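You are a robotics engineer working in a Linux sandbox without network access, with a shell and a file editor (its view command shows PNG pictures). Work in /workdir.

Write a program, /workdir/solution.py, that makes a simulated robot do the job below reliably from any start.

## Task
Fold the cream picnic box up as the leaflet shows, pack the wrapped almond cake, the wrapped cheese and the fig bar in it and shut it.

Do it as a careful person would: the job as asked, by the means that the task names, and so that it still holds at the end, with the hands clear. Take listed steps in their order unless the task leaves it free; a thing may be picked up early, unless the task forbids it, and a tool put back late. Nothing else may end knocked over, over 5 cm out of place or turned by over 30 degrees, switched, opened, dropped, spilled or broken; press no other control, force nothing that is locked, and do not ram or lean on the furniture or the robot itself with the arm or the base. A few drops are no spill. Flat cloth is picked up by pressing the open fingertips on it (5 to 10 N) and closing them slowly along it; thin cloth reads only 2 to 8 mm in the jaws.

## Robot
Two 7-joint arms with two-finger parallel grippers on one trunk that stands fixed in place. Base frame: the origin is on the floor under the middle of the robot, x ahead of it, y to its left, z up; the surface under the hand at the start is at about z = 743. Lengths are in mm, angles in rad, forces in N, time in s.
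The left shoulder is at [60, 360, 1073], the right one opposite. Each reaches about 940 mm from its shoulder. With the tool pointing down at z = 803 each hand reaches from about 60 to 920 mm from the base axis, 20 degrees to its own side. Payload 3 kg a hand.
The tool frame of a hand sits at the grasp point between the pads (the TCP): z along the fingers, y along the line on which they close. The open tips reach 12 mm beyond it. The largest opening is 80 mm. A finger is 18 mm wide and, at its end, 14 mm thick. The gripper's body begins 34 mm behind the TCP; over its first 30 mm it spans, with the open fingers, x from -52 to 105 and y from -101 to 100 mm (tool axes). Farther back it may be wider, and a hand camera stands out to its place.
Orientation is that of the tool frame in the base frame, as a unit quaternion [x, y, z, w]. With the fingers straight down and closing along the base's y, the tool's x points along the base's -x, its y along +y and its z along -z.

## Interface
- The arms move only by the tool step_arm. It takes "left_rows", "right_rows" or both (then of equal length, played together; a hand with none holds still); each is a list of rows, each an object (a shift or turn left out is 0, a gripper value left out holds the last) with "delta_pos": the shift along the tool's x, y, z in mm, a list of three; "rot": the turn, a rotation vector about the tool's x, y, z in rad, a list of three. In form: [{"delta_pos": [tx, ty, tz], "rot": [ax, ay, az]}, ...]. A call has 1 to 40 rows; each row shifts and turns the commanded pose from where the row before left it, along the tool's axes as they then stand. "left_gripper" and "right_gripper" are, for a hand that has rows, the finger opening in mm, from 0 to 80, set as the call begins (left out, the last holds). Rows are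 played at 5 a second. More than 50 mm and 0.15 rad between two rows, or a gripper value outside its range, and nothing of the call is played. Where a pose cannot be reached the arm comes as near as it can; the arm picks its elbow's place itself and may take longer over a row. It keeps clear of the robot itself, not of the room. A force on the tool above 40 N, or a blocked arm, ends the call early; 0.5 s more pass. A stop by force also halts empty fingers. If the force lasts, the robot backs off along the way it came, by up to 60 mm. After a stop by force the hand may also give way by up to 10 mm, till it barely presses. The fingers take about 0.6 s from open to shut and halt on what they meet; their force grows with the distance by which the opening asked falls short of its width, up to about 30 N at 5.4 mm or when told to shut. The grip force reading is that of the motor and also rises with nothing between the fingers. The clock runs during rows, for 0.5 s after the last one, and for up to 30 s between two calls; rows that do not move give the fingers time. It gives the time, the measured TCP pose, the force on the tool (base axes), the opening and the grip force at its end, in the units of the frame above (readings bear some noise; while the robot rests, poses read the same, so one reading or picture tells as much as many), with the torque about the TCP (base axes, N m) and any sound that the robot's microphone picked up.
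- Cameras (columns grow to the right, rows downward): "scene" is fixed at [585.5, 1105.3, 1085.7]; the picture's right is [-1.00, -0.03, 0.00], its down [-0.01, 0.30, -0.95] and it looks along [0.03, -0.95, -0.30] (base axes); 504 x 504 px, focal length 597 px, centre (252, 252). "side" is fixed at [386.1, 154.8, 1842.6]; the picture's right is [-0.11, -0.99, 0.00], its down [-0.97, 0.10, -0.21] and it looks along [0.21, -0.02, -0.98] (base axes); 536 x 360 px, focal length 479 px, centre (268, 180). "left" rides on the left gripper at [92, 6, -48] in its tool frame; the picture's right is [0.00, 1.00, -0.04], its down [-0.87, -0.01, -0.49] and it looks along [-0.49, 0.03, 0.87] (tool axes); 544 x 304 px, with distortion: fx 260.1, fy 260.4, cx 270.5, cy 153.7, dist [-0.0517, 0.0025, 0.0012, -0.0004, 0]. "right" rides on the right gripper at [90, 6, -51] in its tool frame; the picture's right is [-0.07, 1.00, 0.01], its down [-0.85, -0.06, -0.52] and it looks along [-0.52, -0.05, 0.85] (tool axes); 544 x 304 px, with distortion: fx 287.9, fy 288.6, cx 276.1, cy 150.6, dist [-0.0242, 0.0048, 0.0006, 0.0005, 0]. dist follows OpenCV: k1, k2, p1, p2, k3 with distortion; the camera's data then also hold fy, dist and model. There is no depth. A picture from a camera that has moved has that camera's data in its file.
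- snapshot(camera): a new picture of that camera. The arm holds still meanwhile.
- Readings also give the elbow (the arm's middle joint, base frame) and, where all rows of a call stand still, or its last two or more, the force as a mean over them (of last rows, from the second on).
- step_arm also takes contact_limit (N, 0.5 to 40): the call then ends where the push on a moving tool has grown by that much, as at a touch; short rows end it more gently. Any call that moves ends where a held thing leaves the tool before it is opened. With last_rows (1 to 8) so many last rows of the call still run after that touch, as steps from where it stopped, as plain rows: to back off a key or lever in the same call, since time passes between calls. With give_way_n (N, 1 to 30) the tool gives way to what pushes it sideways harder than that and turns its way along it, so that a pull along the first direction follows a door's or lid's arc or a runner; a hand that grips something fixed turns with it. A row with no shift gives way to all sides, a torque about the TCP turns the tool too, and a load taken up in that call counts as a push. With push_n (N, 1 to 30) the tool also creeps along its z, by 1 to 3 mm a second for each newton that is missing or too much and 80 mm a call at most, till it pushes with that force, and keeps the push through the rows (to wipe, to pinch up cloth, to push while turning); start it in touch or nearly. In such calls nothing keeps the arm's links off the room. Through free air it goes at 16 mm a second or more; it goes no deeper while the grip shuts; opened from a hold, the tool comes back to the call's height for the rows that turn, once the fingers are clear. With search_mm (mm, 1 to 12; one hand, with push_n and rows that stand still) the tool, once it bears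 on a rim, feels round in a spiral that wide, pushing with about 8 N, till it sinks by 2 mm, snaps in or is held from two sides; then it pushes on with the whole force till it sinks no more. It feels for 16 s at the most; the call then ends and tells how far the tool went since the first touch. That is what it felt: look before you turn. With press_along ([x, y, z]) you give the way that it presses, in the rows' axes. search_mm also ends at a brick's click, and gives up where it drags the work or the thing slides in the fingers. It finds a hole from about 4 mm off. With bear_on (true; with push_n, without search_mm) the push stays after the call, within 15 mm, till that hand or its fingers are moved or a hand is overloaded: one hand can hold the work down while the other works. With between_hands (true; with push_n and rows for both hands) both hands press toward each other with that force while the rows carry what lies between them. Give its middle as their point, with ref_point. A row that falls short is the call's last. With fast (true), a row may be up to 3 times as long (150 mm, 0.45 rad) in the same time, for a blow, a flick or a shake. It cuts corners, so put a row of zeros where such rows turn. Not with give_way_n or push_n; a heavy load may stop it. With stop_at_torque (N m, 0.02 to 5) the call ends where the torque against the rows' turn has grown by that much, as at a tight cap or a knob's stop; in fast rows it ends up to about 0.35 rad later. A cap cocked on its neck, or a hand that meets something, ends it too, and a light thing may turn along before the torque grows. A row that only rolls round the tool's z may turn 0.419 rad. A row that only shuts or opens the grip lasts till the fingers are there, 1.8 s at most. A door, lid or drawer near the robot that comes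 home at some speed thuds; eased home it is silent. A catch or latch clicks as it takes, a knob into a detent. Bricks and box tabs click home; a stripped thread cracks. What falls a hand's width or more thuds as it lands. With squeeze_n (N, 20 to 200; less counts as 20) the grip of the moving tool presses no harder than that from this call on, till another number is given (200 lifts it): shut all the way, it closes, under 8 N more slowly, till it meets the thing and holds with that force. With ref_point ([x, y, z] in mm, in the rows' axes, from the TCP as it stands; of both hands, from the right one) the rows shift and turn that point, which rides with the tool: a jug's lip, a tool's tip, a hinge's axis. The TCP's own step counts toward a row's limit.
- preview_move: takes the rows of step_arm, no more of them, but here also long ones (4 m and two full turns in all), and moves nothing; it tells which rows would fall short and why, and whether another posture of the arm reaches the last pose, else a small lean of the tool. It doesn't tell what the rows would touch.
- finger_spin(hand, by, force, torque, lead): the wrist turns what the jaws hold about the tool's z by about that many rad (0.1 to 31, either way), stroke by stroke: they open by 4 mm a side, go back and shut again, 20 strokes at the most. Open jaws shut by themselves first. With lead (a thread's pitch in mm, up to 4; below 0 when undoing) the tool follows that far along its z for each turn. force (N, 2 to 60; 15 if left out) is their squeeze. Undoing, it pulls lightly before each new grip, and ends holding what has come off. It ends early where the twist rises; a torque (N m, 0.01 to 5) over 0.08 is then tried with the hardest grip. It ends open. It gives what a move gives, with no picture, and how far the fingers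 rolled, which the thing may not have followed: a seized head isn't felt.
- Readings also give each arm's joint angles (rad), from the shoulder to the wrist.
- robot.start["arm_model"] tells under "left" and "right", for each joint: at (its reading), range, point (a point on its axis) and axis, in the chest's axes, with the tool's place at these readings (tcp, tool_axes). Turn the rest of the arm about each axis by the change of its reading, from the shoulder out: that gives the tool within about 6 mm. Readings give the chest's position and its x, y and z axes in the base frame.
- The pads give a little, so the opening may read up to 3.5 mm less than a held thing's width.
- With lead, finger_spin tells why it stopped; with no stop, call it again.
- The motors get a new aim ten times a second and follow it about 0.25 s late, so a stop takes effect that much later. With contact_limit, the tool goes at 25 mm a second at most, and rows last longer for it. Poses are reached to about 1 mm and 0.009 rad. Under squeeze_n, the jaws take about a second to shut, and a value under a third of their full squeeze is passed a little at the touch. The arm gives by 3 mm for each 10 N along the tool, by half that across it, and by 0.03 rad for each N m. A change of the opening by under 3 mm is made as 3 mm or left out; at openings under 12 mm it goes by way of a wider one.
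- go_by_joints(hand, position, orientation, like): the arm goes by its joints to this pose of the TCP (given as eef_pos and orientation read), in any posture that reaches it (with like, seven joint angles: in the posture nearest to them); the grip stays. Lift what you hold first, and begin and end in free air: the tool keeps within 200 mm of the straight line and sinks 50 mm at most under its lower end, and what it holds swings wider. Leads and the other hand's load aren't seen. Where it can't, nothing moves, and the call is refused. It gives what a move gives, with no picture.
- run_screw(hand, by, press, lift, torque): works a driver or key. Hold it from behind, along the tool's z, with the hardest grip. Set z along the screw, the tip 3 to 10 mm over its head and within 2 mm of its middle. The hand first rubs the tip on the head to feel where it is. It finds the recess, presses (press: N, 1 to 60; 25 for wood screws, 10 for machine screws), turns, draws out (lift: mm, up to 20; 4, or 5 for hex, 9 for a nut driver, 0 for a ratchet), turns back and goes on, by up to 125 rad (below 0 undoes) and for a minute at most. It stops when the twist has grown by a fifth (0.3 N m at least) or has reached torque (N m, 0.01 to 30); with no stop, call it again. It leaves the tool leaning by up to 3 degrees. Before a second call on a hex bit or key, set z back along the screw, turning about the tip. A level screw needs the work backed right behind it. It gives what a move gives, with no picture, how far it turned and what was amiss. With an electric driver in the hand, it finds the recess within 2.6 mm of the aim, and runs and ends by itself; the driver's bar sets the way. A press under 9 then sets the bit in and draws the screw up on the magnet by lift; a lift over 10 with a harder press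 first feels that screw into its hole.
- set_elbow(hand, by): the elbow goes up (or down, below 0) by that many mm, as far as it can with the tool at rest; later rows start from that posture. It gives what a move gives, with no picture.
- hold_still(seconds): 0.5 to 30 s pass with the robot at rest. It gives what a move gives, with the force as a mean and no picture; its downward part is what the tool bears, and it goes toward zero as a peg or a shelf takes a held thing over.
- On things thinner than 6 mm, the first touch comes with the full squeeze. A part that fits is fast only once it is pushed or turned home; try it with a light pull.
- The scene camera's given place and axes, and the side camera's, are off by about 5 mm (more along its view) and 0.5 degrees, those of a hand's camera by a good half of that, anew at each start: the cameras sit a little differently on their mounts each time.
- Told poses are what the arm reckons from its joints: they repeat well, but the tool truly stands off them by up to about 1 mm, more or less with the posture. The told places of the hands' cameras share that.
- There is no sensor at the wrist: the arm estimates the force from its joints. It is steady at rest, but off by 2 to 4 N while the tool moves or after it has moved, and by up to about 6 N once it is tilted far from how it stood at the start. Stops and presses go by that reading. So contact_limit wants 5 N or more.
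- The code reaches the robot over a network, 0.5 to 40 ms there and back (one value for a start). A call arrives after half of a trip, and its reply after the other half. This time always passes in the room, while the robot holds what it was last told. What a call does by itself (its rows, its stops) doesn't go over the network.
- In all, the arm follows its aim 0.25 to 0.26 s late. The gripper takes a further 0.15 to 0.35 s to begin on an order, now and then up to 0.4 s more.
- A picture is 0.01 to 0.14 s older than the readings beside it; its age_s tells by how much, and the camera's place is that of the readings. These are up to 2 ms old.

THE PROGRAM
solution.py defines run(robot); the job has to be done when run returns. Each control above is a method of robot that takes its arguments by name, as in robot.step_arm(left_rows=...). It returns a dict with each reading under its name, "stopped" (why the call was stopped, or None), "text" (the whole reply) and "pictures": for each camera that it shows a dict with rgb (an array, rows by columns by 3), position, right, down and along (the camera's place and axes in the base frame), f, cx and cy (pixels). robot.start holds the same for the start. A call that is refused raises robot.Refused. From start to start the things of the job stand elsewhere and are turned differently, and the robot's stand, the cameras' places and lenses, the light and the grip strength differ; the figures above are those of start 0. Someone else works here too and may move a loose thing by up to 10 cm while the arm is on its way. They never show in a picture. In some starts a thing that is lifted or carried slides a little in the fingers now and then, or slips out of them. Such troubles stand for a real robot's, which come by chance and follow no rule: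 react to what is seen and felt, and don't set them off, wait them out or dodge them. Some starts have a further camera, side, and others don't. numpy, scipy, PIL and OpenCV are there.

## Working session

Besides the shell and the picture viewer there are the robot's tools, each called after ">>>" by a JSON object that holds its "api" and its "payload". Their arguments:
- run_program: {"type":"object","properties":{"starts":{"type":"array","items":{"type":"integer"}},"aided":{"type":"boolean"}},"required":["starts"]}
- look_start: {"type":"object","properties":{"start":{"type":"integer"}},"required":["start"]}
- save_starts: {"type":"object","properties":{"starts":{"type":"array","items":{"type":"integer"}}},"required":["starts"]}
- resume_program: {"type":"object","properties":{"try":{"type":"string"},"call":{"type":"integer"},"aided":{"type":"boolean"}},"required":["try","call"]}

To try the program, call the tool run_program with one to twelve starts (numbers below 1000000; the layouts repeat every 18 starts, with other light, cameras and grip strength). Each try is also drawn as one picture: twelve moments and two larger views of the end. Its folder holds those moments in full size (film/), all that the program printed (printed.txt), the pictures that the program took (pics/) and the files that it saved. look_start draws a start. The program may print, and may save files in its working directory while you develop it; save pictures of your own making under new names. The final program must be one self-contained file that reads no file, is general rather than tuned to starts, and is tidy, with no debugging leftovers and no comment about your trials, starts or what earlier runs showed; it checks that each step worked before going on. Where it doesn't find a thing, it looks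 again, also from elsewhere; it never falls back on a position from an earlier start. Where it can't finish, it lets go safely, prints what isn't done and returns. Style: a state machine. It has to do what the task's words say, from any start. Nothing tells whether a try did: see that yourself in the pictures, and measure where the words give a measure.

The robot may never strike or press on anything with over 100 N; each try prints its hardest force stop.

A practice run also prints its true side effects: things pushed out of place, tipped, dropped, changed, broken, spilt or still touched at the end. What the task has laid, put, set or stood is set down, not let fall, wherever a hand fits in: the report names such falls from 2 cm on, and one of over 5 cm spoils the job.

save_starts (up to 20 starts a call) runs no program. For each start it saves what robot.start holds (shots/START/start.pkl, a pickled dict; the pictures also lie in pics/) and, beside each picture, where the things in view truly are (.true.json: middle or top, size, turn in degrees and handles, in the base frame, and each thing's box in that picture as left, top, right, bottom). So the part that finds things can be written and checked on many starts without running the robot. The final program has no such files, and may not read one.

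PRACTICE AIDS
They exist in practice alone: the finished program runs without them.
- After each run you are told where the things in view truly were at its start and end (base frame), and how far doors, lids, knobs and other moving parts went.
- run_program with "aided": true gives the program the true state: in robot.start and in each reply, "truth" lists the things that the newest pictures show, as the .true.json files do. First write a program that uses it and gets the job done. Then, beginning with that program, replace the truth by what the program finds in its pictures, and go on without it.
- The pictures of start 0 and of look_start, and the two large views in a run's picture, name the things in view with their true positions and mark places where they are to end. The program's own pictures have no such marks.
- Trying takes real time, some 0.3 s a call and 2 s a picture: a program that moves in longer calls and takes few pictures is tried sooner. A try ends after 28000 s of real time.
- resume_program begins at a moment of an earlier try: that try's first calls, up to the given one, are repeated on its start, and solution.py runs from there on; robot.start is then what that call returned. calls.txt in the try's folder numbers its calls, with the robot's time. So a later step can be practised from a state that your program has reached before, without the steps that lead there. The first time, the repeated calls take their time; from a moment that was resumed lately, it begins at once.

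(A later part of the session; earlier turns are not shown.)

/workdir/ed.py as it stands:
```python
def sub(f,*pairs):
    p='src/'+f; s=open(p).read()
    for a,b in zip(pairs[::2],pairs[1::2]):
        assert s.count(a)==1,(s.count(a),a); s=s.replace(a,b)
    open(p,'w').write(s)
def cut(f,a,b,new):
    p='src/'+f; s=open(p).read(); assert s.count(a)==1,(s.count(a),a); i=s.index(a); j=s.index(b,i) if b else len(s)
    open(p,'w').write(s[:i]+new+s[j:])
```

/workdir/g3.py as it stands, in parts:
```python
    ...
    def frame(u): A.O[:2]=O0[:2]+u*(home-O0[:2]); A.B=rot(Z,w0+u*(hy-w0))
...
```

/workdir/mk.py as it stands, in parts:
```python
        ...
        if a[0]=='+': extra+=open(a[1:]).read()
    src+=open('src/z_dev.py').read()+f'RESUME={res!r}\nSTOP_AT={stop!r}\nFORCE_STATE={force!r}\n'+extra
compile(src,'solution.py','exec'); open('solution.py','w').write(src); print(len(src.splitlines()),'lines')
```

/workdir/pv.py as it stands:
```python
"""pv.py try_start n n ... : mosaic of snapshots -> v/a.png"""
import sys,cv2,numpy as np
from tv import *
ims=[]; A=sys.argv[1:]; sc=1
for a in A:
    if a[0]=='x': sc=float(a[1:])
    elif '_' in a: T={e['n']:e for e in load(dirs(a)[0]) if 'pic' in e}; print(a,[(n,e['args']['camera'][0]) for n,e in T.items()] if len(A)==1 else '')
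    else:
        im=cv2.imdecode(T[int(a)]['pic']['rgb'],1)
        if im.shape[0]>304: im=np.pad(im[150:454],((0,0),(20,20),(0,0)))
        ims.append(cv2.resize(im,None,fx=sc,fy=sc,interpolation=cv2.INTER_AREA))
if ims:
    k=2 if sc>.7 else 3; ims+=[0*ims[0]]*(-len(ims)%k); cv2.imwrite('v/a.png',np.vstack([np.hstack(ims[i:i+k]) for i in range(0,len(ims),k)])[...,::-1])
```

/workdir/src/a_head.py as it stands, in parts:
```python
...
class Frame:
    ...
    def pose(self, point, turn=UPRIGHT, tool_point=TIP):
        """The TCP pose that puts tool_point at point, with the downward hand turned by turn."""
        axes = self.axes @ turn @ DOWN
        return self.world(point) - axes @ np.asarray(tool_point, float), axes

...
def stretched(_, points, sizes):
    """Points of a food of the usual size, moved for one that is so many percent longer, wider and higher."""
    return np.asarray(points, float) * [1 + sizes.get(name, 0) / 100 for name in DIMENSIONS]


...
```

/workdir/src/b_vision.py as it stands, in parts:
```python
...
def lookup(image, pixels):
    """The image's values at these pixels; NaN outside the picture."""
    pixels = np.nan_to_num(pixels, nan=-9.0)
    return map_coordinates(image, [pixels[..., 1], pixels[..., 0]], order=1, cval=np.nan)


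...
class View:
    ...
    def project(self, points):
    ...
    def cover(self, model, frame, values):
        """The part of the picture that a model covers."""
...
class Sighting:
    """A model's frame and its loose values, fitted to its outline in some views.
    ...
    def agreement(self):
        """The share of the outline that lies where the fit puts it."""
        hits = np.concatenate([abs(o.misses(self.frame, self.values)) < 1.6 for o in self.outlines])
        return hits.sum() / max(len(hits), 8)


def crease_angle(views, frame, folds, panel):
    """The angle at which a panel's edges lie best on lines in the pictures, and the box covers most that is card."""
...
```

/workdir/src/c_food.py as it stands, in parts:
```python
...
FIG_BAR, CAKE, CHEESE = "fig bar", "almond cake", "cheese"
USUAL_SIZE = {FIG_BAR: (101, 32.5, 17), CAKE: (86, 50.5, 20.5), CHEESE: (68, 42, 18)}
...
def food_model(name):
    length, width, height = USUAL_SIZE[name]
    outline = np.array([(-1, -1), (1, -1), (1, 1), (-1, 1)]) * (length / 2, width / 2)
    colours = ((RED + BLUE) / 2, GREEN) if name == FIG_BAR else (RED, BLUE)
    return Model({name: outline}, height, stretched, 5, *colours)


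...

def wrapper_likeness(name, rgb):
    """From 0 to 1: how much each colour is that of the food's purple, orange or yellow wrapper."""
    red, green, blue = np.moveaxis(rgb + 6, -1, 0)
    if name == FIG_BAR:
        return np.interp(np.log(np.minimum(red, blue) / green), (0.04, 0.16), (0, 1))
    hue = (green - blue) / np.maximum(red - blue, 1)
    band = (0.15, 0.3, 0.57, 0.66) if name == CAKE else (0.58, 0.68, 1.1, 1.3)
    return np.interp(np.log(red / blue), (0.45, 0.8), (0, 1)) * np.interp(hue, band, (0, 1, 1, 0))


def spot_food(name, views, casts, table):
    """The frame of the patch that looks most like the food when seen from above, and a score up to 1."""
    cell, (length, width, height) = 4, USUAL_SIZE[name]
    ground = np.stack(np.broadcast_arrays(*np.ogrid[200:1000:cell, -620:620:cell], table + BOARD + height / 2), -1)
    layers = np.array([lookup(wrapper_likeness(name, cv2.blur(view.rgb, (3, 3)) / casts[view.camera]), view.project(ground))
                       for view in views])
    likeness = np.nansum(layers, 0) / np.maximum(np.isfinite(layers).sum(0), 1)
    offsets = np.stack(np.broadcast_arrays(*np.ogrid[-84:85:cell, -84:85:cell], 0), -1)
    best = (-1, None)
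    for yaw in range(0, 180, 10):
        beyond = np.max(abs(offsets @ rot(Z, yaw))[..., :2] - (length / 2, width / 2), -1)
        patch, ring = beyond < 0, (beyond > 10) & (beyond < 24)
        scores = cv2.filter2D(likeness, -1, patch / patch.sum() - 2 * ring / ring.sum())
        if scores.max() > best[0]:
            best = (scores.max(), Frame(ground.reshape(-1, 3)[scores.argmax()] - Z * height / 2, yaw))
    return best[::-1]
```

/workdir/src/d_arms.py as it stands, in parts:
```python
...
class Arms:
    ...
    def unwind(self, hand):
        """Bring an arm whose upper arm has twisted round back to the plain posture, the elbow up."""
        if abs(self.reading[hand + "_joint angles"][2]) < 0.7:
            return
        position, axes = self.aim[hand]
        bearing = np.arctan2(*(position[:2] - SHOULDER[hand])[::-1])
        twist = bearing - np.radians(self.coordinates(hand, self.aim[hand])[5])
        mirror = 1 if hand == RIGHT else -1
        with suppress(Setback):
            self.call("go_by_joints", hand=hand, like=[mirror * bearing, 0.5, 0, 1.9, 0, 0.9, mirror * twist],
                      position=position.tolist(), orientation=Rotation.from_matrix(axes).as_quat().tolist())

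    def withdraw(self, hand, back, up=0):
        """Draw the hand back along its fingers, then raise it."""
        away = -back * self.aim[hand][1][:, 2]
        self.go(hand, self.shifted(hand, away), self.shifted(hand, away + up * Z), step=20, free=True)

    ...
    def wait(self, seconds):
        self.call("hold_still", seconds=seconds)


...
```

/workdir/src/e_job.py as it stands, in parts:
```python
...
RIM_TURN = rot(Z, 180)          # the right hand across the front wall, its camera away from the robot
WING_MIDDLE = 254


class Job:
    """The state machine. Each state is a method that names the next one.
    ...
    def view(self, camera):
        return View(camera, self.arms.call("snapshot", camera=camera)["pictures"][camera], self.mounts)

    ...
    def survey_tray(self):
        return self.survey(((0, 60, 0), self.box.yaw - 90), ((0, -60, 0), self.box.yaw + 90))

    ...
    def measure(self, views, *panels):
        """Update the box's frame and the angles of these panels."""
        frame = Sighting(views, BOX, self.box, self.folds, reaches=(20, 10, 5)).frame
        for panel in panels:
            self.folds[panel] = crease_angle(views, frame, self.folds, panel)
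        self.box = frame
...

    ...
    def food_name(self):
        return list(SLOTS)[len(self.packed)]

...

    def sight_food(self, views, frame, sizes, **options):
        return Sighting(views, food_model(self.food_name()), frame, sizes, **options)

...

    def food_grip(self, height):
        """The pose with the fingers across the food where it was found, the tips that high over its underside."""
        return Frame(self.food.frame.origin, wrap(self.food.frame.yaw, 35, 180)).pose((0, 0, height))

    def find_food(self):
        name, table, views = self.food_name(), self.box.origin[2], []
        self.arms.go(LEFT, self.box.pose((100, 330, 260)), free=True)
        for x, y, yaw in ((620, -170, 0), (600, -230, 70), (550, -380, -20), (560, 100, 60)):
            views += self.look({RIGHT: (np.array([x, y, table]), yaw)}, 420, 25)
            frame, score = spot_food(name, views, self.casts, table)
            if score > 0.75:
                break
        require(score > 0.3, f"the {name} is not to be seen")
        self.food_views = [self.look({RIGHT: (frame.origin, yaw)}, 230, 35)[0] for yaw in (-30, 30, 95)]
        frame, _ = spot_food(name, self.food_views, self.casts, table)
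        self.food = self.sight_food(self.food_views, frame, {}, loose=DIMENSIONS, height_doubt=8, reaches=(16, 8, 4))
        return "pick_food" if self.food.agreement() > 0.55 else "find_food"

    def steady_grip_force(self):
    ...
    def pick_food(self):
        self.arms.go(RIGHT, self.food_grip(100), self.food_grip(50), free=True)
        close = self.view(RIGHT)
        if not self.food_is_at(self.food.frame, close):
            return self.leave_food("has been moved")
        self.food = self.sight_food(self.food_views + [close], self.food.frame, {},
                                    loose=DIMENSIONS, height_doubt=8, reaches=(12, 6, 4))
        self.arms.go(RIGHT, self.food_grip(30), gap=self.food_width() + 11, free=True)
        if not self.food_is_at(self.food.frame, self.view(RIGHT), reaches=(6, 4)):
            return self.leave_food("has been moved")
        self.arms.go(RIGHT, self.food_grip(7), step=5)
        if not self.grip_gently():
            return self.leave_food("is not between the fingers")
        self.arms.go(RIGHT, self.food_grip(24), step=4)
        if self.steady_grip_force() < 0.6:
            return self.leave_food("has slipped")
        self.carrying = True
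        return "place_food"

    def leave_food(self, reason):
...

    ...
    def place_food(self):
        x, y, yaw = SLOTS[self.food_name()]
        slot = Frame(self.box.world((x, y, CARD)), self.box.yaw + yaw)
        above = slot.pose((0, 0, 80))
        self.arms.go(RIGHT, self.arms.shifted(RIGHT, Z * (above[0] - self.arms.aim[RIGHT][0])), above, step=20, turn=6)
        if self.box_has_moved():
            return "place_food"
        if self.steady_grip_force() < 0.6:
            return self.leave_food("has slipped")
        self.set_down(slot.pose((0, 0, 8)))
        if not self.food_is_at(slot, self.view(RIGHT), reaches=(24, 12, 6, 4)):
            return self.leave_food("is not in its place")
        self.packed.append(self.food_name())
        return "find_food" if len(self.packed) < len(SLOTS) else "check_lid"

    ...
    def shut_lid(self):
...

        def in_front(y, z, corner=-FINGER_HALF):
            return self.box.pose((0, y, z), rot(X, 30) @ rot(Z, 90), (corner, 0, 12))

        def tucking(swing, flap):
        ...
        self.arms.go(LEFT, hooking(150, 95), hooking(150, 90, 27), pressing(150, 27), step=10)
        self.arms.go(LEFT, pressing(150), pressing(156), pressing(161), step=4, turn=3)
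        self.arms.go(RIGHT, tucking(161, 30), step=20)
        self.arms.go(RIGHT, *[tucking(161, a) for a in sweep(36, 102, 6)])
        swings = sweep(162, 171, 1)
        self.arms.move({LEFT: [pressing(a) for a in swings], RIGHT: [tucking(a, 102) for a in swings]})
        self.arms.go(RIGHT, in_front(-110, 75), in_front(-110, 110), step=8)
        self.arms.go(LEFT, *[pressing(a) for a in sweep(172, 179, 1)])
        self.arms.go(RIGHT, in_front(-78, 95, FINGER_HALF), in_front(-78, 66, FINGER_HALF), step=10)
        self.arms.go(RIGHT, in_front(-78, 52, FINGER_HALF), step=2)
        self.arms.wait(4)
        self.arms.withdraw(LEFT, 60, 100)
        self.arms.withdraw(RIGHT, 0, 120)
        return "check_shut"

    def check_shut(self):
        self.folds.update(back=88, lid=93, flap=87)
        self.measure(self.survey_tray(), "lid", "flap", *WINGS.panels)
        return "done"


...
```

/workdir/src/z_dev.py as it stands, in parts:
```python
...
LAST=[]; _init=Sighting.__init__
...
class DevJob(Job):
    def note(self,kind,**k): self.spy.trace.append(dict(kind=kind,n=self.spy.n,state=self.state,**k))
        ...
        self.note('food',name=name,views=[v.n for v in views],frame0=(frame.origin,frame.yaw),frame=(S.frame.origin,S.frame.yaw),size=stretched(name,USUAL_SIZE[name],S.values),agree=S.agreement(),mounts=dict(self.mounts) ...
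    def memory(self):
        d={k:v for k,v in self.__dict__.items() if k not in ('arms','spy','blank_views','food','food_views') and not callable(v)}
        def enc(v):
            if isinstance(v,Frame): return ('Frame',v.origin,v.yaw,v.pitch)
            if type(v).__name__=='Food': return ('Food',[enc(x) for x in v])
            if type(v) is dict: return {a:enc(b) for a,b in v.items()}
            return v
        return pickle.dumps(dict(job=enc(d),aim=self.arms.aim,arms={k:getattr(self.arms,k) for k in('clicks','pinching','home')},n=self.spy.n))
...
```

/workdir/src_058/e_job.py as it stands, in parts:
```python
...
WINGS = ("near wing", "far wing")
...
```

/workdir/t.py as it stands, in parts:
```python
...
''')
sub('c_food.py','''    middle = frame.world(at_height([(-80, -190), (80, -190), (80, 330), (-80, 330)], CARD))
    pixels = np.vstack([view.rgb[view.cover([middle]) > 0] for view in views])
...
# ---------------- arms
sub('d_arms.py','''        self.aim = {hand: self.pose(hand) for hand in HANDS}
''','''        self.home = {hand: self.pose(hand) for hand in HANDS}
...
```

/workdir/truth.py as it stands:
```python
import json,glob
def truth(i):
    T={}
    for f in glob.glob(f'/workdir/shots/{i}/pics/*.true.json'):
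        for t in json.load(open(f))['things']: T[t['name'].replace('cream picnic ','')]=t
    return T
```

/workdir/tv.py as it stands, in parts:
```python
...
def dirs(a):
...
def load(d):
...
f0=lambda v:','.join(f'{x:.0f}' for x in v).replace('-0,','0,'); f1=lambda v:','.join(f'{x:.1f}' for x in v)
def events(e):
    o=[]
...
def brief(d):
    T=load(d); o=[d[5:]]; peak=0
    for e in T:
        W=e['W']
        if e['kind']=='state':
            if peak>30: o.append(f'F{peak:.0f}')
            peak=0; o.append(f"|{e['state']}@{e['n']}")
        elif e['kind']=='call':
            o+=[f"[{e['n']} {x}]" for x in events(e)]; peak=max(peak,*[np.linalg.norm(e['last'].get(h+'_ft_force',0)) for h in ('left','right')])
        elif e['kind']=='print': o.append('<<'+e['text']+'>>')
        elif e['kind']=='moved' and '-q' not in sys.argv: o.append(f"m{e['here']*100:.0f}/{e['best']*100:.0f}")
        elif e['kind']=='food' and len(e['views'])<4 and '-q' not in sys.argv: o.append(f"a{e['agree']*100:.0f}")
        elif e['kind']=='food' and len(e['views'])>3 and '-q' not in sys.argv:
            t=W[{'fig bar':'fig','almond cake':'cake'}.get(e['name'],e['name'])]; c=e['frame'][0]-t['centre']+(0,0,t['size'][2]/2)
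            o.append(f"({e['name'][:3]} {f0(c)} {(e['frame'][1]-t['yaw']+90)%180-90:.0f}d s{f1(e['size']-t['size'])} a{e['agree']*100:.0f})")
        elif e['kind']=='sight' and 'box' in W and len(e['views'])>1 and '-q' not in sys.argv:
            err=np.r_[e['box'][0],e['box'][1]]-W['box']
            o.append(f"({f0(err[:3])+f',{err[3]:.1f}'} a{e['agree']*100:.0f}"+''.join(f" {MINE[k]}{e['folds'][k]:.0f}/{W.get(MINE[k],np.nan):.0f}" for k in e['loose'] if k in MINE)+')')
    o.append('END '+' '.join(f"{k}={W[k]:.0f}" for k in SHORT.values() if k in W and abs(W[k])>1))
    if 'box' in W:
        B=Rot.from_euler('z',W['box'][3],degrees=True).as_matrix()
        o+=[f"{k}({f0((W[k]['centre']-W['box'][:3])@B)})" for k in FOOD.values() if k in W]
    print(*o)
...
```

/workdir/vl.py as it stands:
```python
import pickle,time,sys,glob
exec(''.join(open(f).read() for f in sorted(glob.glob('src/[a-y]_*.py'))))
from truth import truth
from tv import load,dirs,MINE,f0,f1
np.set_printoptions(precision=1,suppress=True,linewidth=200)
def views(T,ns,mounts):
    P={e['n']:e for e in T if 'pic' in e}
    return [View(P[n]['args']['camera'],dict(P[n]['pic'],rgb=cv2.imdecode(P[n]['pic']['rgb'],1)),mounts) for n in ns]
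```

```bash
cd /workdir && python3 - <<'E'
from ed import *
sub('d_arms.py','[2]) < 0.7:','[2]) < 0.5:')
E
python3 tv.py 59_112; python3 - <<'E'
from tv import *
T=load(dirs('59_112')[0])
print([(e['name'][:3],e['views'],round(e['agree'],2)) for e in T if e['kind']=='food'])
E
```

```text
059_start112 |find_blank@0 (-1,1,-2,-0.1 a93) |crease_sides@9 m82/82 (0,1,1,-0.1 a93) |check_tray@26 (1,1,1,-0.2 a90 R32/32 L35/36 RB0/1 LB0/1) |raise_sides@30 m69/72 |check_tray@42 (1,0,1,-0.2 a83 R77/78 L74/74 RB0/-1 LB0/0) |fold_back_ears@46 m68/72 |check_tray@60 (0,0,1,-0.3 a82 R69/70 L74/74 RB98/94 LB95/93) |hold_tray@64 m70/76 |fold_front_ears@68 |check_front@76 (1,0,1,-0.4 a63 F-2/0 T4/0 LF70/72 RF70/72) |raise_front@81 |check_front@89 (1,0,1,-0.4 a67 F45/46 T5/1 LF75/72 RF80/77) |roll_front@94 |lock_front@108 [113 heard: click, click] (1,-1,1,-0.2 a89) |move_box@123 m74/85 |check_lid@131 (0,-1,1,-0.3 a89 B0/-0 Fl-1/0 RW-3/0 LW-1/0) |fold_back@135 m94/97 |check_lid@153 (0,-2,1,-0.2 a77 B27/0 Fl54/54 RW-1/0 LW-2/0) |crease_wings@157 m73/81 |check_lid@171 (0,-2,1,0.2 a82 B29/29 Fl54/54 RW33/35 LW32/34) |raise_wings@175 m82/83 |check_lid@188 (1,-2,1,-0.2 a84 B25/25 Fl53/54 RW90/90 LW89/89) |find_food@192 a95 |pick_food@201 a100 (fig 0,-1,3 -0d s-0.9,-1.2,-2.3 a97) a97 |place_food@257 m66/67 a89 |find_food@267 a75 |pick_food@282 a47 (alm 1,-3,1 0d s3.2,-1.2,-0.9 a72) a90 [315 STOP row 1 (right hand): the held thing left the tool] [317 STOP row 1 (right hand): the held thing left the tool] [322 STOP row 1 (right hand): the held thing left the tool] [326 STOP row 1 (right hand): the held thing left the tool] |place_food@333 m82/82 a47 |find_food@343 a88 |pick_food@352 a100 (che 0,0,2 -1d s-2.2,-1.1,-1.2 a94) a100 |place_food@404 m83/84 a100 |check_lid@414 (1,-3,1,-0.1 a86 B25/25 Fl53/54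 RW90/90 LW88/89) |shut_lid@418 m47/48 |check_shut@438 (0,-1,1,0.0 a95 Lid90/93 Fl28/86 RW61/89 LW84/89) END L=89 R=89 LF=90 RF=90 LB=90 RB=90 F=90 T=81 I=98 B=88 Lid=93 LW=89 RW=89 Fl=86 cake(-34,31,14) cheese(38,29,13) fig(0,-47,13)
[('fig', [197, 199, 201], np.float64(0.95)), ('fig', [203], np.float64(1.0)), ('fig', [197, 199, 201, 203], np.float64(0.97)), ('fig', [205], np.float64(0.97)), ('fig', [267], np.float64(0.89)), ('alm', [278, 280, 282], np.float64(0.75)), ('alm', [284], np.float64(0.47)), ('alm', [278, 280, 282, 284], np.float64(0.72)), ('alm', [286], np.float64(0.9)), ('alm', [343], np.float64(0.47)), ('che', [348, 350, 352], np.float64(0.88)), ('che', [354], np.float64(1.0)), ('che', [348, 350, 352, 354], np.float64(0.94)), ('che', [356], np.float64(1.0)), ('che', [414], np.float64(1.0))]
```

```bash
cd /workdir && python3 pv.py 59_112 278 280 284 286 343 414
```

```text
59_112 
```

View /workdir/v/a.png

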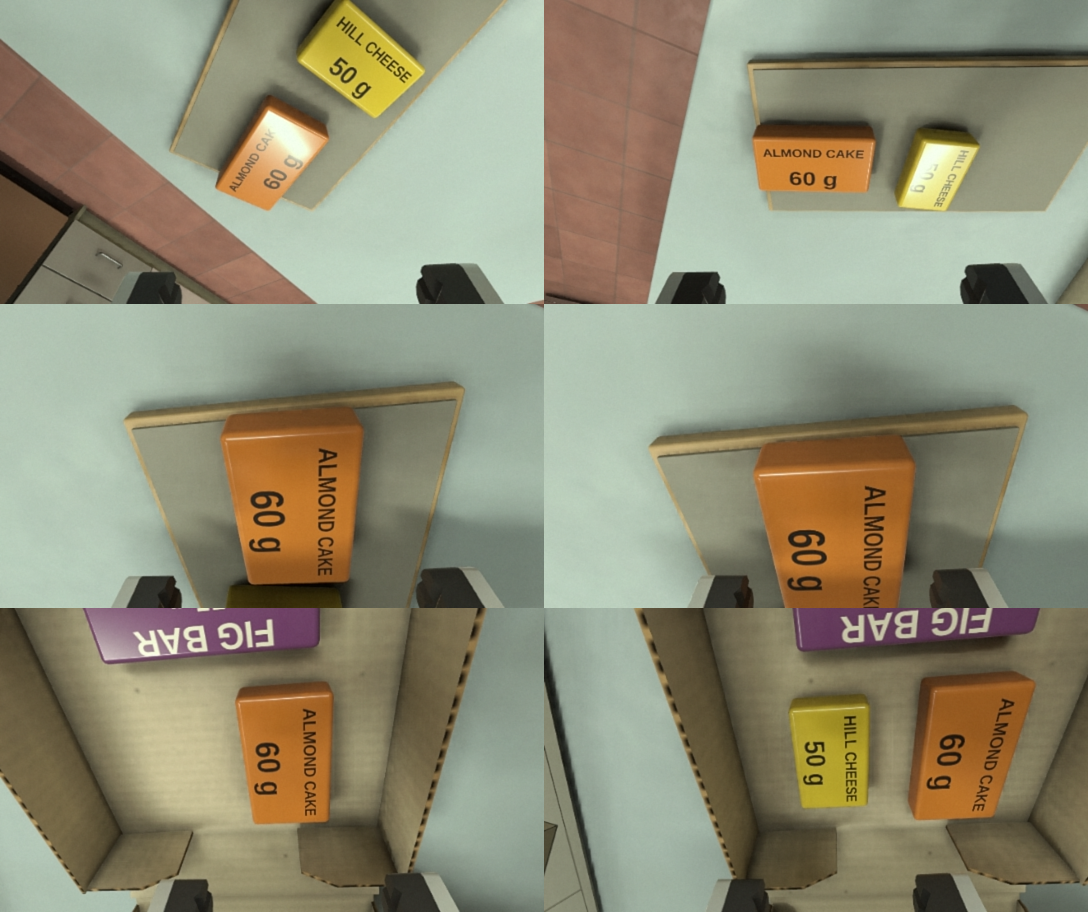

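```bash
cd /workdir && cat > v4.py <<'E'
from vl import *
import vl
def overlap(name,view,cast,frame,sizes):
    mask=view.cover(food_model(name),frame,sizes); like=wrapper_likeness(name,cv2.blur(view.rgb,(3,3))/cast)
    ring=cv2.dilate(mask,np.ones((41,41)))-cv2.dilate(mask,np.ones((9,9)))
    return (like*mask).sum()/max(mask.sum(),1),(like*ring).sum()/max(ring.sum(),1)
for d in sum([dirs(a) for a in sys.argv[1:]],[]):
    try: T=load(d)
    except Exception: continue
    for e in T:
        if e['kind']=='food' and len(e['views'])==4:
            name=e['name']; t=e['W'][{'fig bar':'fig','almond cake':'cake'}.get(name,name)]
            try: V=views(T,e['views'],e['mounts'])
            except KeyError: continue
            o=[d[5:],name[:3]]
            for cols in ([None] if name==FIG_BAR else [None,(RED,GREEN) if name==CAKE else (GREEN,BLUE)]):
                m=food_model(name); m=m._replace(strong=cols[0],weak=cols[1]) if cols else m
                fr,_=spot_food(name,V[:3],e['casts'],e['W']['box'][2])
                S=Sighting(V[:3],m,fr,{},DIMENSIONS,height_doubt=8,reaches=(16,8,4)); S1=Sighting(V[3:],m,S.frame,S.values)
                S4=Sighting(V,m,S.frame,{},DIMENSIONS,height_doubt=8,reaches=(12,6,4))
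                c=S4.frame.origin-t['centre']+(0,0,t['size'][2]/2)
                o.append(f"| {f1(c)} s{f1(stretched(name,USUAL_SIZE[name],S4.values)-t['size'])} a{S.agreement()*100:.0f},{S1.agreement()*100:.0f},{S4.agreement()*100:.0f} d{np.linalg.norm(S1.frame.origin-S.frame.origin):.1f}")
            print(*o,f0(100*np.array(overlap(name,V[3],e['casts']['right'],S1.frame,S.values))))
E
python3 v4.py 55 56 57 58 59
```

```text
055_start9 fig | 0.6,0.2,0.4 s-6.3,-2.9,0.5 a62,61,65 d1.5 68,2
055_start9 alm | -0.9,-0.6,1.0 s-1.0,-0.6,-1.2 a78,68,99 d0.7 | -0.9,-0.6,1.0 s-0.8,-0.5,-1.2 a68,68,100 d1.8 86,0
055_start9 che | 0.2,0.4,0.3 s-0.8,-1.4,-1.1 a90,63,96 d5.3 | 0.2,0.3,0.3 s-0.9,-1.4,-1.1 a83,60,90 d5.4 84,1
055_start16 fig | 0.9,0.4,-0.9 s0.1,-0.9,-0.8 a56,89,83 d0.9 85,6
055_start16 alm | 0.3,0.3,0.3 s-0.2,-1.5,-1.6 a79,71,84 d1.3 | 0.3,0.3,0.4 s-0.2,-1.4,-1.5 a72,53,91 d2.6 63,0
055_start16 che | 0.3,0.0,0.4 s-1.6,-1.3,-0.8 a86,50,96 d4.0 | 0.3,0.0,0.4 s-1.7,-1.4,-0.8 a86,50,96 d4.0 75,0
056_start1 fig | 0.5,1.2,1.3 s-0.6,-0.7,-1.6 a49,75,84 d1.5 68,0
056_start1 alm | 0.1,0.7,1.9 s-2.5,-0.6,-1.6 a83,68,89 d3.5 | 0.1,0.7,1.9 s-2.3,-0.5,-1.7 a89,71,88 d2.0 67,0
056_start1 che | 1.0,1.5,1.2 s-1.0,-0.6,-1.0 a81,70,96 d0.9 | 1.0,1.5,1.1 s-1.1,-0.7,-1.0 a81,70,93 d1.0 63,12
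056_start2 fig | -0.3,1.2,-2.0 s-1.1,-0.9,0.5 a68,53,76 d2.0 73,19
056_start2 alm | -0.5,0.2,1.0 s-0.7,-0.8,-1.9 a85,76,96 d2.8 | -0.6,0.2,1.0 s-0.5,-0.7,-1.8 a87,92,94 d0.1 98,7
056_start2 che | -0.5,-0.0,0.9 s-1.0,-0.9,-1.5 a84,77,100 d0.9 | -0.5,-0.0,0.9 s-1.1,-0.9,-1.5 a84,77,100 d0.9 91,15
056_start6 fig | 0.6,-0.3,4.1 s-2.0,-1.6,-2.4 a68,61,74 d1.8 86,0
056_start6 alm | 0.9,0.2,2.2 s-2.6,-1.5,-1.5 a95,100,96 d0.4 | 0.9,0.2,2.2 s-2.5,-1.4,-1.4 a96,100,97 d0.4 67,0
056_start6 che | 0.5,-0.4,2.3 s-2.1,-1.2,-0.8 a91,80,98 d4.3 | 0.5,-0.4,2.3 s-2.2,-1.3,-0.8 a91,80,98 d4.4 99,1
056_start7 fig | -0.6,0.1,1.1 s-1.7,-1.3,-1.3 a89,83,92 d4.1 80,3
056_start7 alm | 0.1,1.2,2.0 s-1.0,-1.5,-2.1 a87,82,96 d5.7 | 0.1,1.2,1.9 s-0.8,-1.3,-2.1 a83,82,96 d5.3 97,0
056_start7 che | 0.6,0.3,1.4 s-1.0,-0.5,-1.8 a70,70,100 d0.4 | 0.6,0.3,1.4 s-1.1,-0.6,-1.8 a70,70,97 d0.4 73,0
056_start11 fig | -0.3,0.9,0.6 s-0.7,-1.5,-1.5 a78,61,83 d0.8 84,0
056_start11 alm | -0.3,0.6,0.7 s0.0,-1.1,-1.9 a92,97,100 d0.7 | -0.3,0.6,0.7 s0.1,-1.0,-1.9 a100,100,100 d0.7 97,0
056_start11 che | -0.5,1.2,0.3 s-0.7,-1.3,-1.5 a79,70,96 d0.2 | -0.5,1.2,0.3 s-0.8,-1.4,-1.5 a79,70,97 d0.2 80,11
058_start111 fig | 1.2,1.7,0.3 s-6.4,-2.7,-0.1 a77,50,76 d3.1 77,3
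058_start111 alm | -0.6,0.5,0.4 s-0.9,-1.0,-1.5 a85,71,89 d0.9 | -0.6,0.5,0.3 s-0.6,-0.7,-1.4 a85,79,93 d0.7 64,0
058_start111 che | 0.2,0.1,-0.7 s-1.8,-0.5,-0.3 a78,70,93 d0.7 | 0.2,0.1,-0.7 s-1.9,-0.6,-0.3 a78,70,93 d0.7 80,9
058_start113 fig | 0.4,0.1,-1.8 s-0.1,-0.7,-0.7 a92,92,89 d0.8 86,0
058_start113 alm | 0.3,0.5,-0.4 s-0.3,-1.0,-0.6 a84,71,89 d0.7 | 0.3,0.5,-0.3 s-0.1,-0.9,-0.6 a68,68,93 d0.5 96,0
058_start113 che | 0.1,0.2,0.1 s-1.5,-0.2,-1.2 a88,70,88 d1.7 | 0.2,0.3,0.1 s-1.6,-0.3,-1.1 a88,70,88 d1.7 98,18
058_start125 fig | -0.1,0.3,1.2 s-2.7,-1.9,-0.5 a92,67,88 d1.3 82,0
058_start125 alm | 0.5,0.6,2.2 s-2.4,-1.5,-1.5 a71,68,86 d1.1 | 0.5,0.6,2.4 s-2.0,-1.3,-1.7 a89,100,84 d1.6 84,0
058_start125 che | 0.7,0.9,1.8 s-2.3,-0.9,-0.0 a78,70,82 d1.5 | 0.7,0.9,1.9 s-2.4,-1.1,-0.1 a81,77,79 d1.0 88,14
059_start112 fig | -0.2,-0.8,2.6 s-0.9,-1.2,-2.3 a95,100,97 d0.3 84,0
059_start112 alm | 1.4,-2.6,1.3 s3.2,-1.2,-0.9 a75,47,72 d2.5 | 0.2,-0.1,1.5 s-2.2,-1.4,-0.3 a88,68,86 d1.1 99,8
059_start112 che | -0.3,-0.5,2.1 s-2.2,-1.1,-1.2 a88,100,94 d0.1 | -0.4,-0.5,2.1 s-2.3,-1.1,-1.2 a87,100,94 d0.1 98,0
```

```bash
cd /workdir && python3 - <<'E'
from ed import *
sub('c_food.py','''    colours = ((RED + BLUE) / 2, GREEN) if name == FIG_BAR else (RED, BLUE)
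    return Model({name: outline}, height, stretched, 5, *colours)
''','''    colours = {FIG_BAR: ((RED + BLUE) / 2, GREEN), CAKE: (RED, GREEN), CHEESE: (GREEN, BLUE)}
    return Model({name: outline}, height, stretched, 5, *colours[name])
''',
'''def wrapper_likeness(name, rgb):
    """From 0 to 1: how much each colour is that of the food's purple, orange or yellow wrapper."""
    red, green, blue = np.moveaxis(rgb + 6, -1, 0)
''','''def wrapper_likeness(name, view, casts):
    """From 0 to 1: how much each pixel's colour is that of the food's purple, orange or yellow wrapper."""
    red, green, blue = np.moveaxis(cv2.blur(view.rgb, (3, 3)) / casts[view.camera] + 6, -1, 0)
''',
'''    layers = np.array([lookup(wrapper_likeness(name, cv2.blur(view.rgb, (3, 3)) / casts[view.camera]), view.project(ground))
                       for view in views])
''','''    layers = np.array([lookup(wrapper_likeness(name, view, casts), view.project(ground)) for view in views])
''',
'''def spot_food(''','''def wrapper_fit(name, view, casts, frame, sizes):
    """Up to 1: how much more of the wrapper's colour a view has inside the food's outline than round it."""
    inside = view.cover(food_model(name), frame, sizes)
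    ring = cv2.dilate(inside, np.ones((41, 41))) - cv2.dilate(inside, np.ones((9, 9)))
    return np.sum(wrapper_likeness(name, view, casts) * (inside / (inside.sum() + 1) - ring / (ring.sum() + 1)))


def spot_food(''')
cut('e_job.py','    def sight_food(','    def food_grip(','''    def sight_food(self, frame):
        """Fit the food's frame and size to the views of it; tells whether they agree."""
        self.food = Sighting(self.food_views, food_model(self.food_name()), frame, {}, DIMENSIONS,
                             height_doubt=8, reaches=(16, 10, 6, 4))
        return self.food.agreement() > 0.5

    def food_is_at(self, frame, view, fit=0.4):
        return wrapper_fit(self.food_name(), view, self.casts, frame, self.food.values) > fit

''')
sub('e_job.py','''        self.food = self.sight_food(self.food_views, frame, {}, loose=DIMENSIONS, height_doubt=8, reaches=(16, 8, 4))
        return "pick_food" if self.food.agreement() > 0.55 else "find_food"
''','''        return "pick_food" if self.sight_food(frame) else "find_food"
''',
'''        close = self.view(RIGHT)
        if not self.food_is_at(self.food.frame, close):
            return self.leave_food("has been moved")
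        self.food = self.sight_food(self.food_views + [close], self.food.frame, {},
                                    loose=DIMENSIONS, height_doubt=8, reaches=(12, 6, 4))
''','''        self.food_views.append(self.view(RIGHT))
        if not (self.food_is_at(self.food.frame, self.food_views[-1]) and self.sight_food(self.food.frame)):
            return self.leave_food("has been moved")
''',
'''self.view(RIGHT), reaches=(6, 4)):''','''self.view(RIGHT)):''',
'''self.view(RIGHT), reaches=(24, 12, 6, 4)):''','''self.view(RIGHT), fit=0.25):''',
'''        def in_front(y, z, corner=-FINGER_HALF):
            return self.box.pose((0, y, z), rot(X, 30) @ rot(Z, 90), (corner, 0, 12))
''','''        def in_front(y, z):
            return self.box.pose((0, y, z), FRONT_TURN, (-FINGER_HALF, 0, 12))
''',
'''        self.arms.go(RIGHT, in_front(-78, 95, FINGER_HALF), in_front(-78, 66, FINGER_HALF), step=10)
        self.arms.go(RIGHT, in_front(-78, 52, FINGER_HALF), step=2)
        self.arms.wait(4)
        self.arms.withdraw(LEFT, 60, 100)
        self.arms.withdraw(RIGHT, 0, 120)
        return "check_shut"
''','''        self.press_lid()
        self.arms.withdraw(LEFT, 60, 100)
        return "check_shut"

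    def press_lid(self):
        def over_flap(z):
            return self.box.pose((0, -78, z), FRONT_TURN, (FINGER_HALF, 0, 12))

        self.arms.go(RIGHT, over_flap(100), gap=60, step=20, free=True)
        self.arms.go(RIGHT, over_flap(66), step=10)
        self.arms.go(RIGHT, over_flap(52), step=2)
        self.arms.wait(4)
        self.arms.go(RIGHT, over_flap(70), step=10)
        self.arms.withdraw(RIGHT, 100)
        return "check_shut"
''',
'''        self.folds.update(back=88, lid=93, flap=87)
        self.measure(self.survey_tray(), "lid", "flap", *WINGS.panels)
        return "done"
''','''        views, folds = self.survey_tray(), {**self.folds, "back": 88, "lid": 92, "flap": 87}
        folds["lid"] = crease_angle(views, self.box, folds, "lid")
        shut = Sighting(views, BOX, self.box, folds, ["lid"], reaches=(20, 10, 5, 3))
        if shut.agreement() < 0.65 or shut.values["lid"] < 78:
            return "check_lid"
        return "done" if shut.values["lid"] > 88 else "press_lid"
''',
'''WING_MIDDLE = 254
''','''FRONT_TURN = rot(X, 30) @ rot(Z, 90)        # the right hand along the front wall, leaning away from the lid
WING_MIDDLE = 254
''')
cut('z_dev.py','    def sight_food(','    def memory(','''    def sight_food(self,frame):
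        ok=Job.sight_food(self,frame); name=self.food_name(); S=self.food
        self.note('food',name=name,views=[v.n for v in self.food_views],frame0=(frame.origin,frame.yaw),frame=(S.frame.origin,S.frame.yaw),size=stretched(name,USUAL_SIZE[name],S.values),agree=S.agreement(),mounts=dict(self.mounts),casts=self.casts); return ok
    def food_is_at(self,frame,view,**k):
        self.note('text',text=f"w{100*wrapper_fit(self.food_name(),view,self.casts,frame,self.food.values):.0f}"); return Job.food_is_at(self,frame,view,**k)
    def check_shut(self):
        r=Job.check_shut(self); self.note('text',text=f"(a{100*LAST[-1].agreement():.0f} Lid{LAST[-1].values['lid']:.1f})"); return r
''')
s=open('tv.py').read().replace("        elif e['kind']=='moved'","        elif e['kind']=='text' and '-q' not in sys.argv: o.append(e['text'])\n        elif e['kind']=='moved'",1)
s=s.replace("o+=[f\"[{e['n']} {x}]\" for x in events(e)]","o+=[f\"[{e['n']} {x}]\" for x in events(e) if not('held thing' in x and e['stack'][0][0]=='pick_food')]")
open('tv.py','w').write(s)
E
python3 mk.py
```

```text
1456 lines
```

>>> {"api": "run_program", "payload": {"starts": [180,181,182,188,190,192,193,194,195], "aided": true}}

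```text
start 180: the program ran to its end; ended at 413 s after 215 calls; force stops 1, the hardest at 42 N; side effects: none; picture: runs/061_start180/film.png
truly, at the start (base frame, mm): cream picnic box middle [586.0, 234.0, 744.0], turned 11.0 degrees; wrapped almond cake middle [550.0, -223.0, 764.0], turned -33.0 degrees; cream picnic box inside top [586.0, 235.0, 746.0], turned 11.0 degrees; wrapped cheese middle [589.0, -130.0, 763.0], turned -19.0 degrees; fig bar middle [636.0, -75.0, 762.0], turned -31.0 degrees; cream picnic box back wall middle [562.0, 359.0, 744.0], turned to -0.0 degrees (shut 90.0, open 0.0); cream picnic box left back ear middle [442.0, 335.0, 744.0], turned to 0.0 degrees (shut 90.0, open 0.0); cream picnic box left side middle [466.0, 210.0, 744.0], turned to 0.0 degrees (shut 90.0, open 0.0); cream picnic box right back ear middle [682.0, 381.0, 744.0], turned to 0.0 degrees (shut 90.0, open 0.0); cream picnic box lid middle [539.0, 478.0, 744.0], turned to 0.0 degrees (shut 90.0, open 0.0); cream picnic box right side middle [706.0, 257.0, 744.0], turned to 0.0 degrees (shut 90.0, open 0.0); picnic serving board middle [594.0, -148.0, 748.0], turned 143.0 degrees; cream picnic box left lid wing middle [428.0, 460.0, 744.0], turned to 0.0 degrees (shut 90.0, open 0.0); cream picnic box right lid wing middle [648.0, 503.0, 744.0], turned to 0.0 degrees (shut 90.0, open 0.0); cream picnic box front wall middle [611.0, 109.0, 744.0], turned to -0.0 degrees (shut 90.0, open 0.0); cream picnic box left front ear middle [491.0, 85.0, 744.0], turned to -0.0 degrees (shut 90.0, open 0.0)
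truly, at the end (base frame, mm): cream picnic box middle [491.0, 295.0, 744.0], turned 4.0 degrees; wrapped almond cake middle [550.0, -223.0, 764.0], turned -33.0 degrees; cream picnic box inside top [491.0, 297.0, 746.0], turned 4.0 degrees; wrapped cheese middle [589.0, -130.0, 763.0], turned -19.0 degrees; fig bar middle [636.0, -75.0, 762.0], turned -31.0 degrees; cream picnic box right side middle [588.0, 302.0, 770.0], turned to 88.4 degrees (shut 90.0, open 0.0); cream picnic box wall top middle [497.0, 197.0, 796.0], turned to 75.9 degrees (shut 90.0, open 0.0); cream picnic box right back ear middle [553.0, 397.0, 771.0], turned to 91.5 degrees (shut 90.0, open 0.0); cream picnic box right front ear middle [565.0, 202.0, 771.0], turned to 89.9 degrees (shut 90.0, open 0.0); cream picnic box inner wall middle [497.0, 201.0, 772.0], turned to 103.1 degrees (shut 90.0, open 0.0); cream picnic box front wall middle [497.0, 194.0, 770.0], turned to 89.6 degrees (shut 90.0, open 0.0); cream picnic box left back ear middle [416.0, 385.0, 771.0], turned to 97.0 degrees (shut 90.0, open 0.0); cream picnic box left side middle [394.0, 289.0, 770.0], turned to 88.5 degrees (shut 90.0, open 0.0); cream picnic box back wall middle [482.0, 422.0, 744.0], turned to -0.2 degrees (shut 90.0, open 0.0); cream picnic box left front ear middle [429.0, 193.0, 771.0], turned to 89.6 degrees (shut 90.0, open 0.0); picnic serving board middle [594.0, -148.0, 748.0], turned 143.0 degrees
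truly, parts that move: cream picnic box back wall turns from 90 (shut) to 0 (open) degrees: -0 at the start, -12.1 to 1.6 on the way, -0.2 at the end; cream picnic box left back ear turns from 90 (shut) to 0 (open) degrees: 0 at the start, 0 to 168.6 on the way, 97 at the end; cream picnic box left side turns from 90 (shut) to 0 (open) degrees: 0 at the start, 0 to 127.1 on the way, 88.5 at the end; cream picnic box right back ear turns from 90 (shut) to 0 (open) degrees: 0 at the start, -2.3 to 159.5 on the way, 91.5 at the end; cream picnic box lid turns from 90 (shut) to 0 (open) degrees: 0 at the start, -0.2 to 9.7 on the way, 0.2 at the end; cream picnic box right side turns from 90 (shut) to 0 (open) degrees: 0 at the start, 0 to 136 on the way, 88.4 at the end; cream picnic box left lid wing turns from 90 (shut) to 0 (open) degrees: 0 at the start, 0 to 1.3 on the way, 1 at the end; cream picnic box right lid wing turns from 90 (shut) to 0 (open) degrees: 0 at the start, 0 to 2.8 on the way, 1.3 at the end
fold_back_ears: stopped in row 22 (left hand): the force on the tool passed its limit at 42 N (the readings are from after the stop); the commanded pose is now the measured one
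lock_front: the front wall's tabs have not clicked
check_front: the box does not look as expected
check_front: the box does not look as expected
check_front: the box does not look as expected
Not done: folding the box, packing the fig bar, packing the almond cake, packing the cheese, shutting the lid

start 181: the program ran to its end; ended at 853 s after 496 calls; force stops 1, the hardest at 41 N; side effects: none; picture: runs/061_start181/film.png
truly, at the start (base frame, mm): cream picnic box middle [617.0, 280.0, 751.0], turned 8.0 degrees; wrapped almond cake middle [674.0, -123.0, 771.0], turned 47.0 degrees; cream picnic box inside top [617.0, 282.0, 752.0], turned 8.0 degrees; wrapped cheese middle [594.0, -99.0, 770.0], turned -101.0 degrees; fig bar middle [744.0, -165.0, 770.0], turned -103.0 degrees; picnic serving board middle [667.0, -130.0, 755.0], turned 74.0 degrees; cream picnic box left side middle [496.0, 264.0, 751.0], turned to 0.0 degrees (shut 90.0, open 0.0); cream picnic box left back ear middle [479.0, 389.0, 751.0], turned to 0.0 degrees (shut 90.0, open 0.0); cream picnic box left front ear middle [513.0, 137.0, 751.0], turned to -0.0 degrees (shut 90.0, open 0.0); cream picnic box back wall middle [600.0, 406.0, 751.0], turned to -0.0 degrees (shut 90.0, open 0.0); cream picnic box front wall middle [634.0, 154.0, 751.0], turned to -0.0 degrees (shut 90.0, open 0.0); cream picnic box wall top middle [638.0, 125.0, 751.0], turned to -0.0 degrees (shut 90.0, open 0.0); cream picnic box inner wall middle [641.0, 97.0, 751.0], turned to 0.0 degrees (shut 90.0, open 0.0); cream picnic box left lid wing middle [472.0, 516.0, 751.0], turned to 0.0 degrees (shut 90.0, open 0.0); cream picnic box right side middle [738.0, 296.0, 751.0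], turned to 0.0 degrees (shut 90.0, open 0.0); cream picnic box lid middle [584.0, 527.0, 751.0], turned to 0.0 degrees (shut 90.0, open 0.0)
truly, at the end (base frame, mm): cream picnic box middle [580.0, 145.0, 751.0], turned 33.0 degrees; wrapped almond cake middle [534.0, 151.0, 763.0], turned 123.0 degrees; cream picnic box inside top [579.0, 146.0, 752.0], turned 33.0 degrees; wrapped cheese middle [595.0, 191.0, 762.0], turned -58.0 degrees; fig bar middle [604.0, 106.0, 762.0], turned -147.0 degrees; cream picnic box lid flap middle [412.0, 408.0, 886.0], turned to 67.5 degrees (shut 90.0, open 0.0); cream picnic box left lid wing middle [380.0, 285.0, 834.0], turned to 87.9 degrees (shut 90.0, open 0.0); cream picnic box lid middle [454.0, 341.0, 815.0], turned to 14.4 degrees (shut 90.0, open 0.0); cream picnic box right lid wing middle [536.0, 385.0, 834.0], turned to 89.4 degrees (shut 90.0, open 0.0); cream picnic box left back ear middle [470.0, 190.0, 777.0], turned to 91.2 degrees (shut 90.0, open 0.0); picnic serving board middle [667.0, -130.0, 755.0], turned 74.0 degrees; cream picnic box back wall middle [512.0, 251.0, 758.0], turned to 16.6 degrees (shut 90.0, open 0.0); cream picnic box right back ear middle [586.0, 262.0, 777.0], turned to 95.5 degrees (shut 90.0, open 0.0); cream picnic box left side middle [498.0, 93.0, 777.0], turned to 88.8 degrees (shut 90.0, open 0.0); cream picnic box wall top middle [633.0, 62.0, 803.0], turned to 80.1 degrees (shut 90.0, open 0.0); cream picnic box left front ear middle [576.0, 25.0, 777.0], turned to 89.6 degrees (shut 90.0, open 0.0)
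truly, parts that move: cream picnic box left side turns from 90 (shut) to 0 (open) degrees: 0 at the start, 0 to 135 on the way, 88.8 at the end; cream picnic box left back ear turns from 90 (shut) to 0 (open) degrees: 0 at the start, -0.9 to 157.7 on the way, 91.2 at the end; cream picnic box left front ear turns from 90 (shut) to 0 (open) degrees: -0 at the start, -1 to 129.3 on the way, 89.6 at the end; cream picnic box back wall turns from 90 (shut) to 0 (open) degrees: -0 at the start, -1.9 to 90.5 on the way, 16.6 at the end; cream picnic box front wall turns from 90 (shut) to 0 (open) degrees: -0 at the start, -0 to 90.5 on the way, 89.5 at the end; cream picnic box wall top turns from 90 (shut) to 0 (open) degrees: -0 at the start, -0 to 97.6 on the way, 80.1 at the end; cream picnic box inner wall turns from 90 (shut) to 0 (open) degrees: 0 at the start, 0 to 110.3 on the way, 99 at the end; cream picnic box left lid wing turns from 90 (shut) to 0 (open) degrees: 0 at the start, 0 to 152 on the way, 87.9 at the end
fold_back_ears: stopped in row 26 (left hand): the force on the tool passed its limit at 41 N (the readings are from after the stop); the commanded pose is now the measured one
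shut_lid: out of reach, approached as far as the arm can: row 1 (row 1: the arm would meet the other arm; short by 15.0 mm and 0.0 rad
shut_lid: out of reach, approached as far as the arm can: row 1 (row 1: the arm would meet the other arm; short by 16.0 mm and 0.0 rad
shut_lid: out of reach, approached as far as the arm can: row 1 (row 1: the arm would meet the other arm; short by 17.0 mm and 0.0 rad
shut_lid: out of reach, approached as far as the arm can: row 1 (row 1: the arm would meet the other arm; short by 14.0 mm and 0.0 rad
Not done: shutting the lid

start 182: the program ran to its end; ended at 772 s after 448 calls; force stops 1, the hardest at 43 N; side effects: none; picture: runs/061_start182/film.png
truly, at the start (base frame, mm): cream picnic box middle [593.0, 171.0, 748.0], turned 9.0 degrees; wrapped almond cake middle [553.0, -179.0, 767.0], turned 14.0 degrees; cream picnic box inside top [592.0, 172.0, 749.0], turned 9.0 degrees; wrapped cheese middle [643.0, -174.0, 767.0], turned -87.0 degrees; fig bar middle [727.0, -145.0, 765.0], turned 78.0 degrees; picnic serving board middle [638.0, -172.0, 752.0], turned 95.0 degrees; cream picnic box back wall middle [572.0, 296.0, 748.0], turned to -0.0 degrees (shut 90.0, open 0.0); cream picnic box left back ear middle [452.0, 276.0, 748.0], turned to 0.0 degrees (shut 90.0, open 0.0); cream picnic box lid middle [553.0, 417.0, 748.0], turned to 0.0 degrees (shut 90.0, open 0.0); cream picnic box right back ear middle [693.0, 315.0, 748.0], turned to 0.0 degrees (shut 90.0, open 0.0); cream picnic box left lid wing middle [441.0, 402.0, 748.0], turned to 0.0 degrees (shut 90.0, open 0.0); cream picnic box left side middle [472.0, 151.0, 748.0], turned to 0.0 degrees (shut 90.0, open 0.0); cream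 picnic box right lid wing middle [663.0, 438.0, 748.0], turned to 0.0 degrees (shut 90.0, open 0.0); cream picnic box inner wall middle [622.0, -11.0, 748.0], turned to 0.0 degrees (shut 90.0, open 0.0); cream picnic box right side middle [713.0, 190.0, 748.0], turned to 0.0 degrees (shut 90.0, open 0.0); cream picnic box wall top middle [618.0, 17.0, 748.0], turned to -0.0 degrees (shut 90.0, open 0.0)
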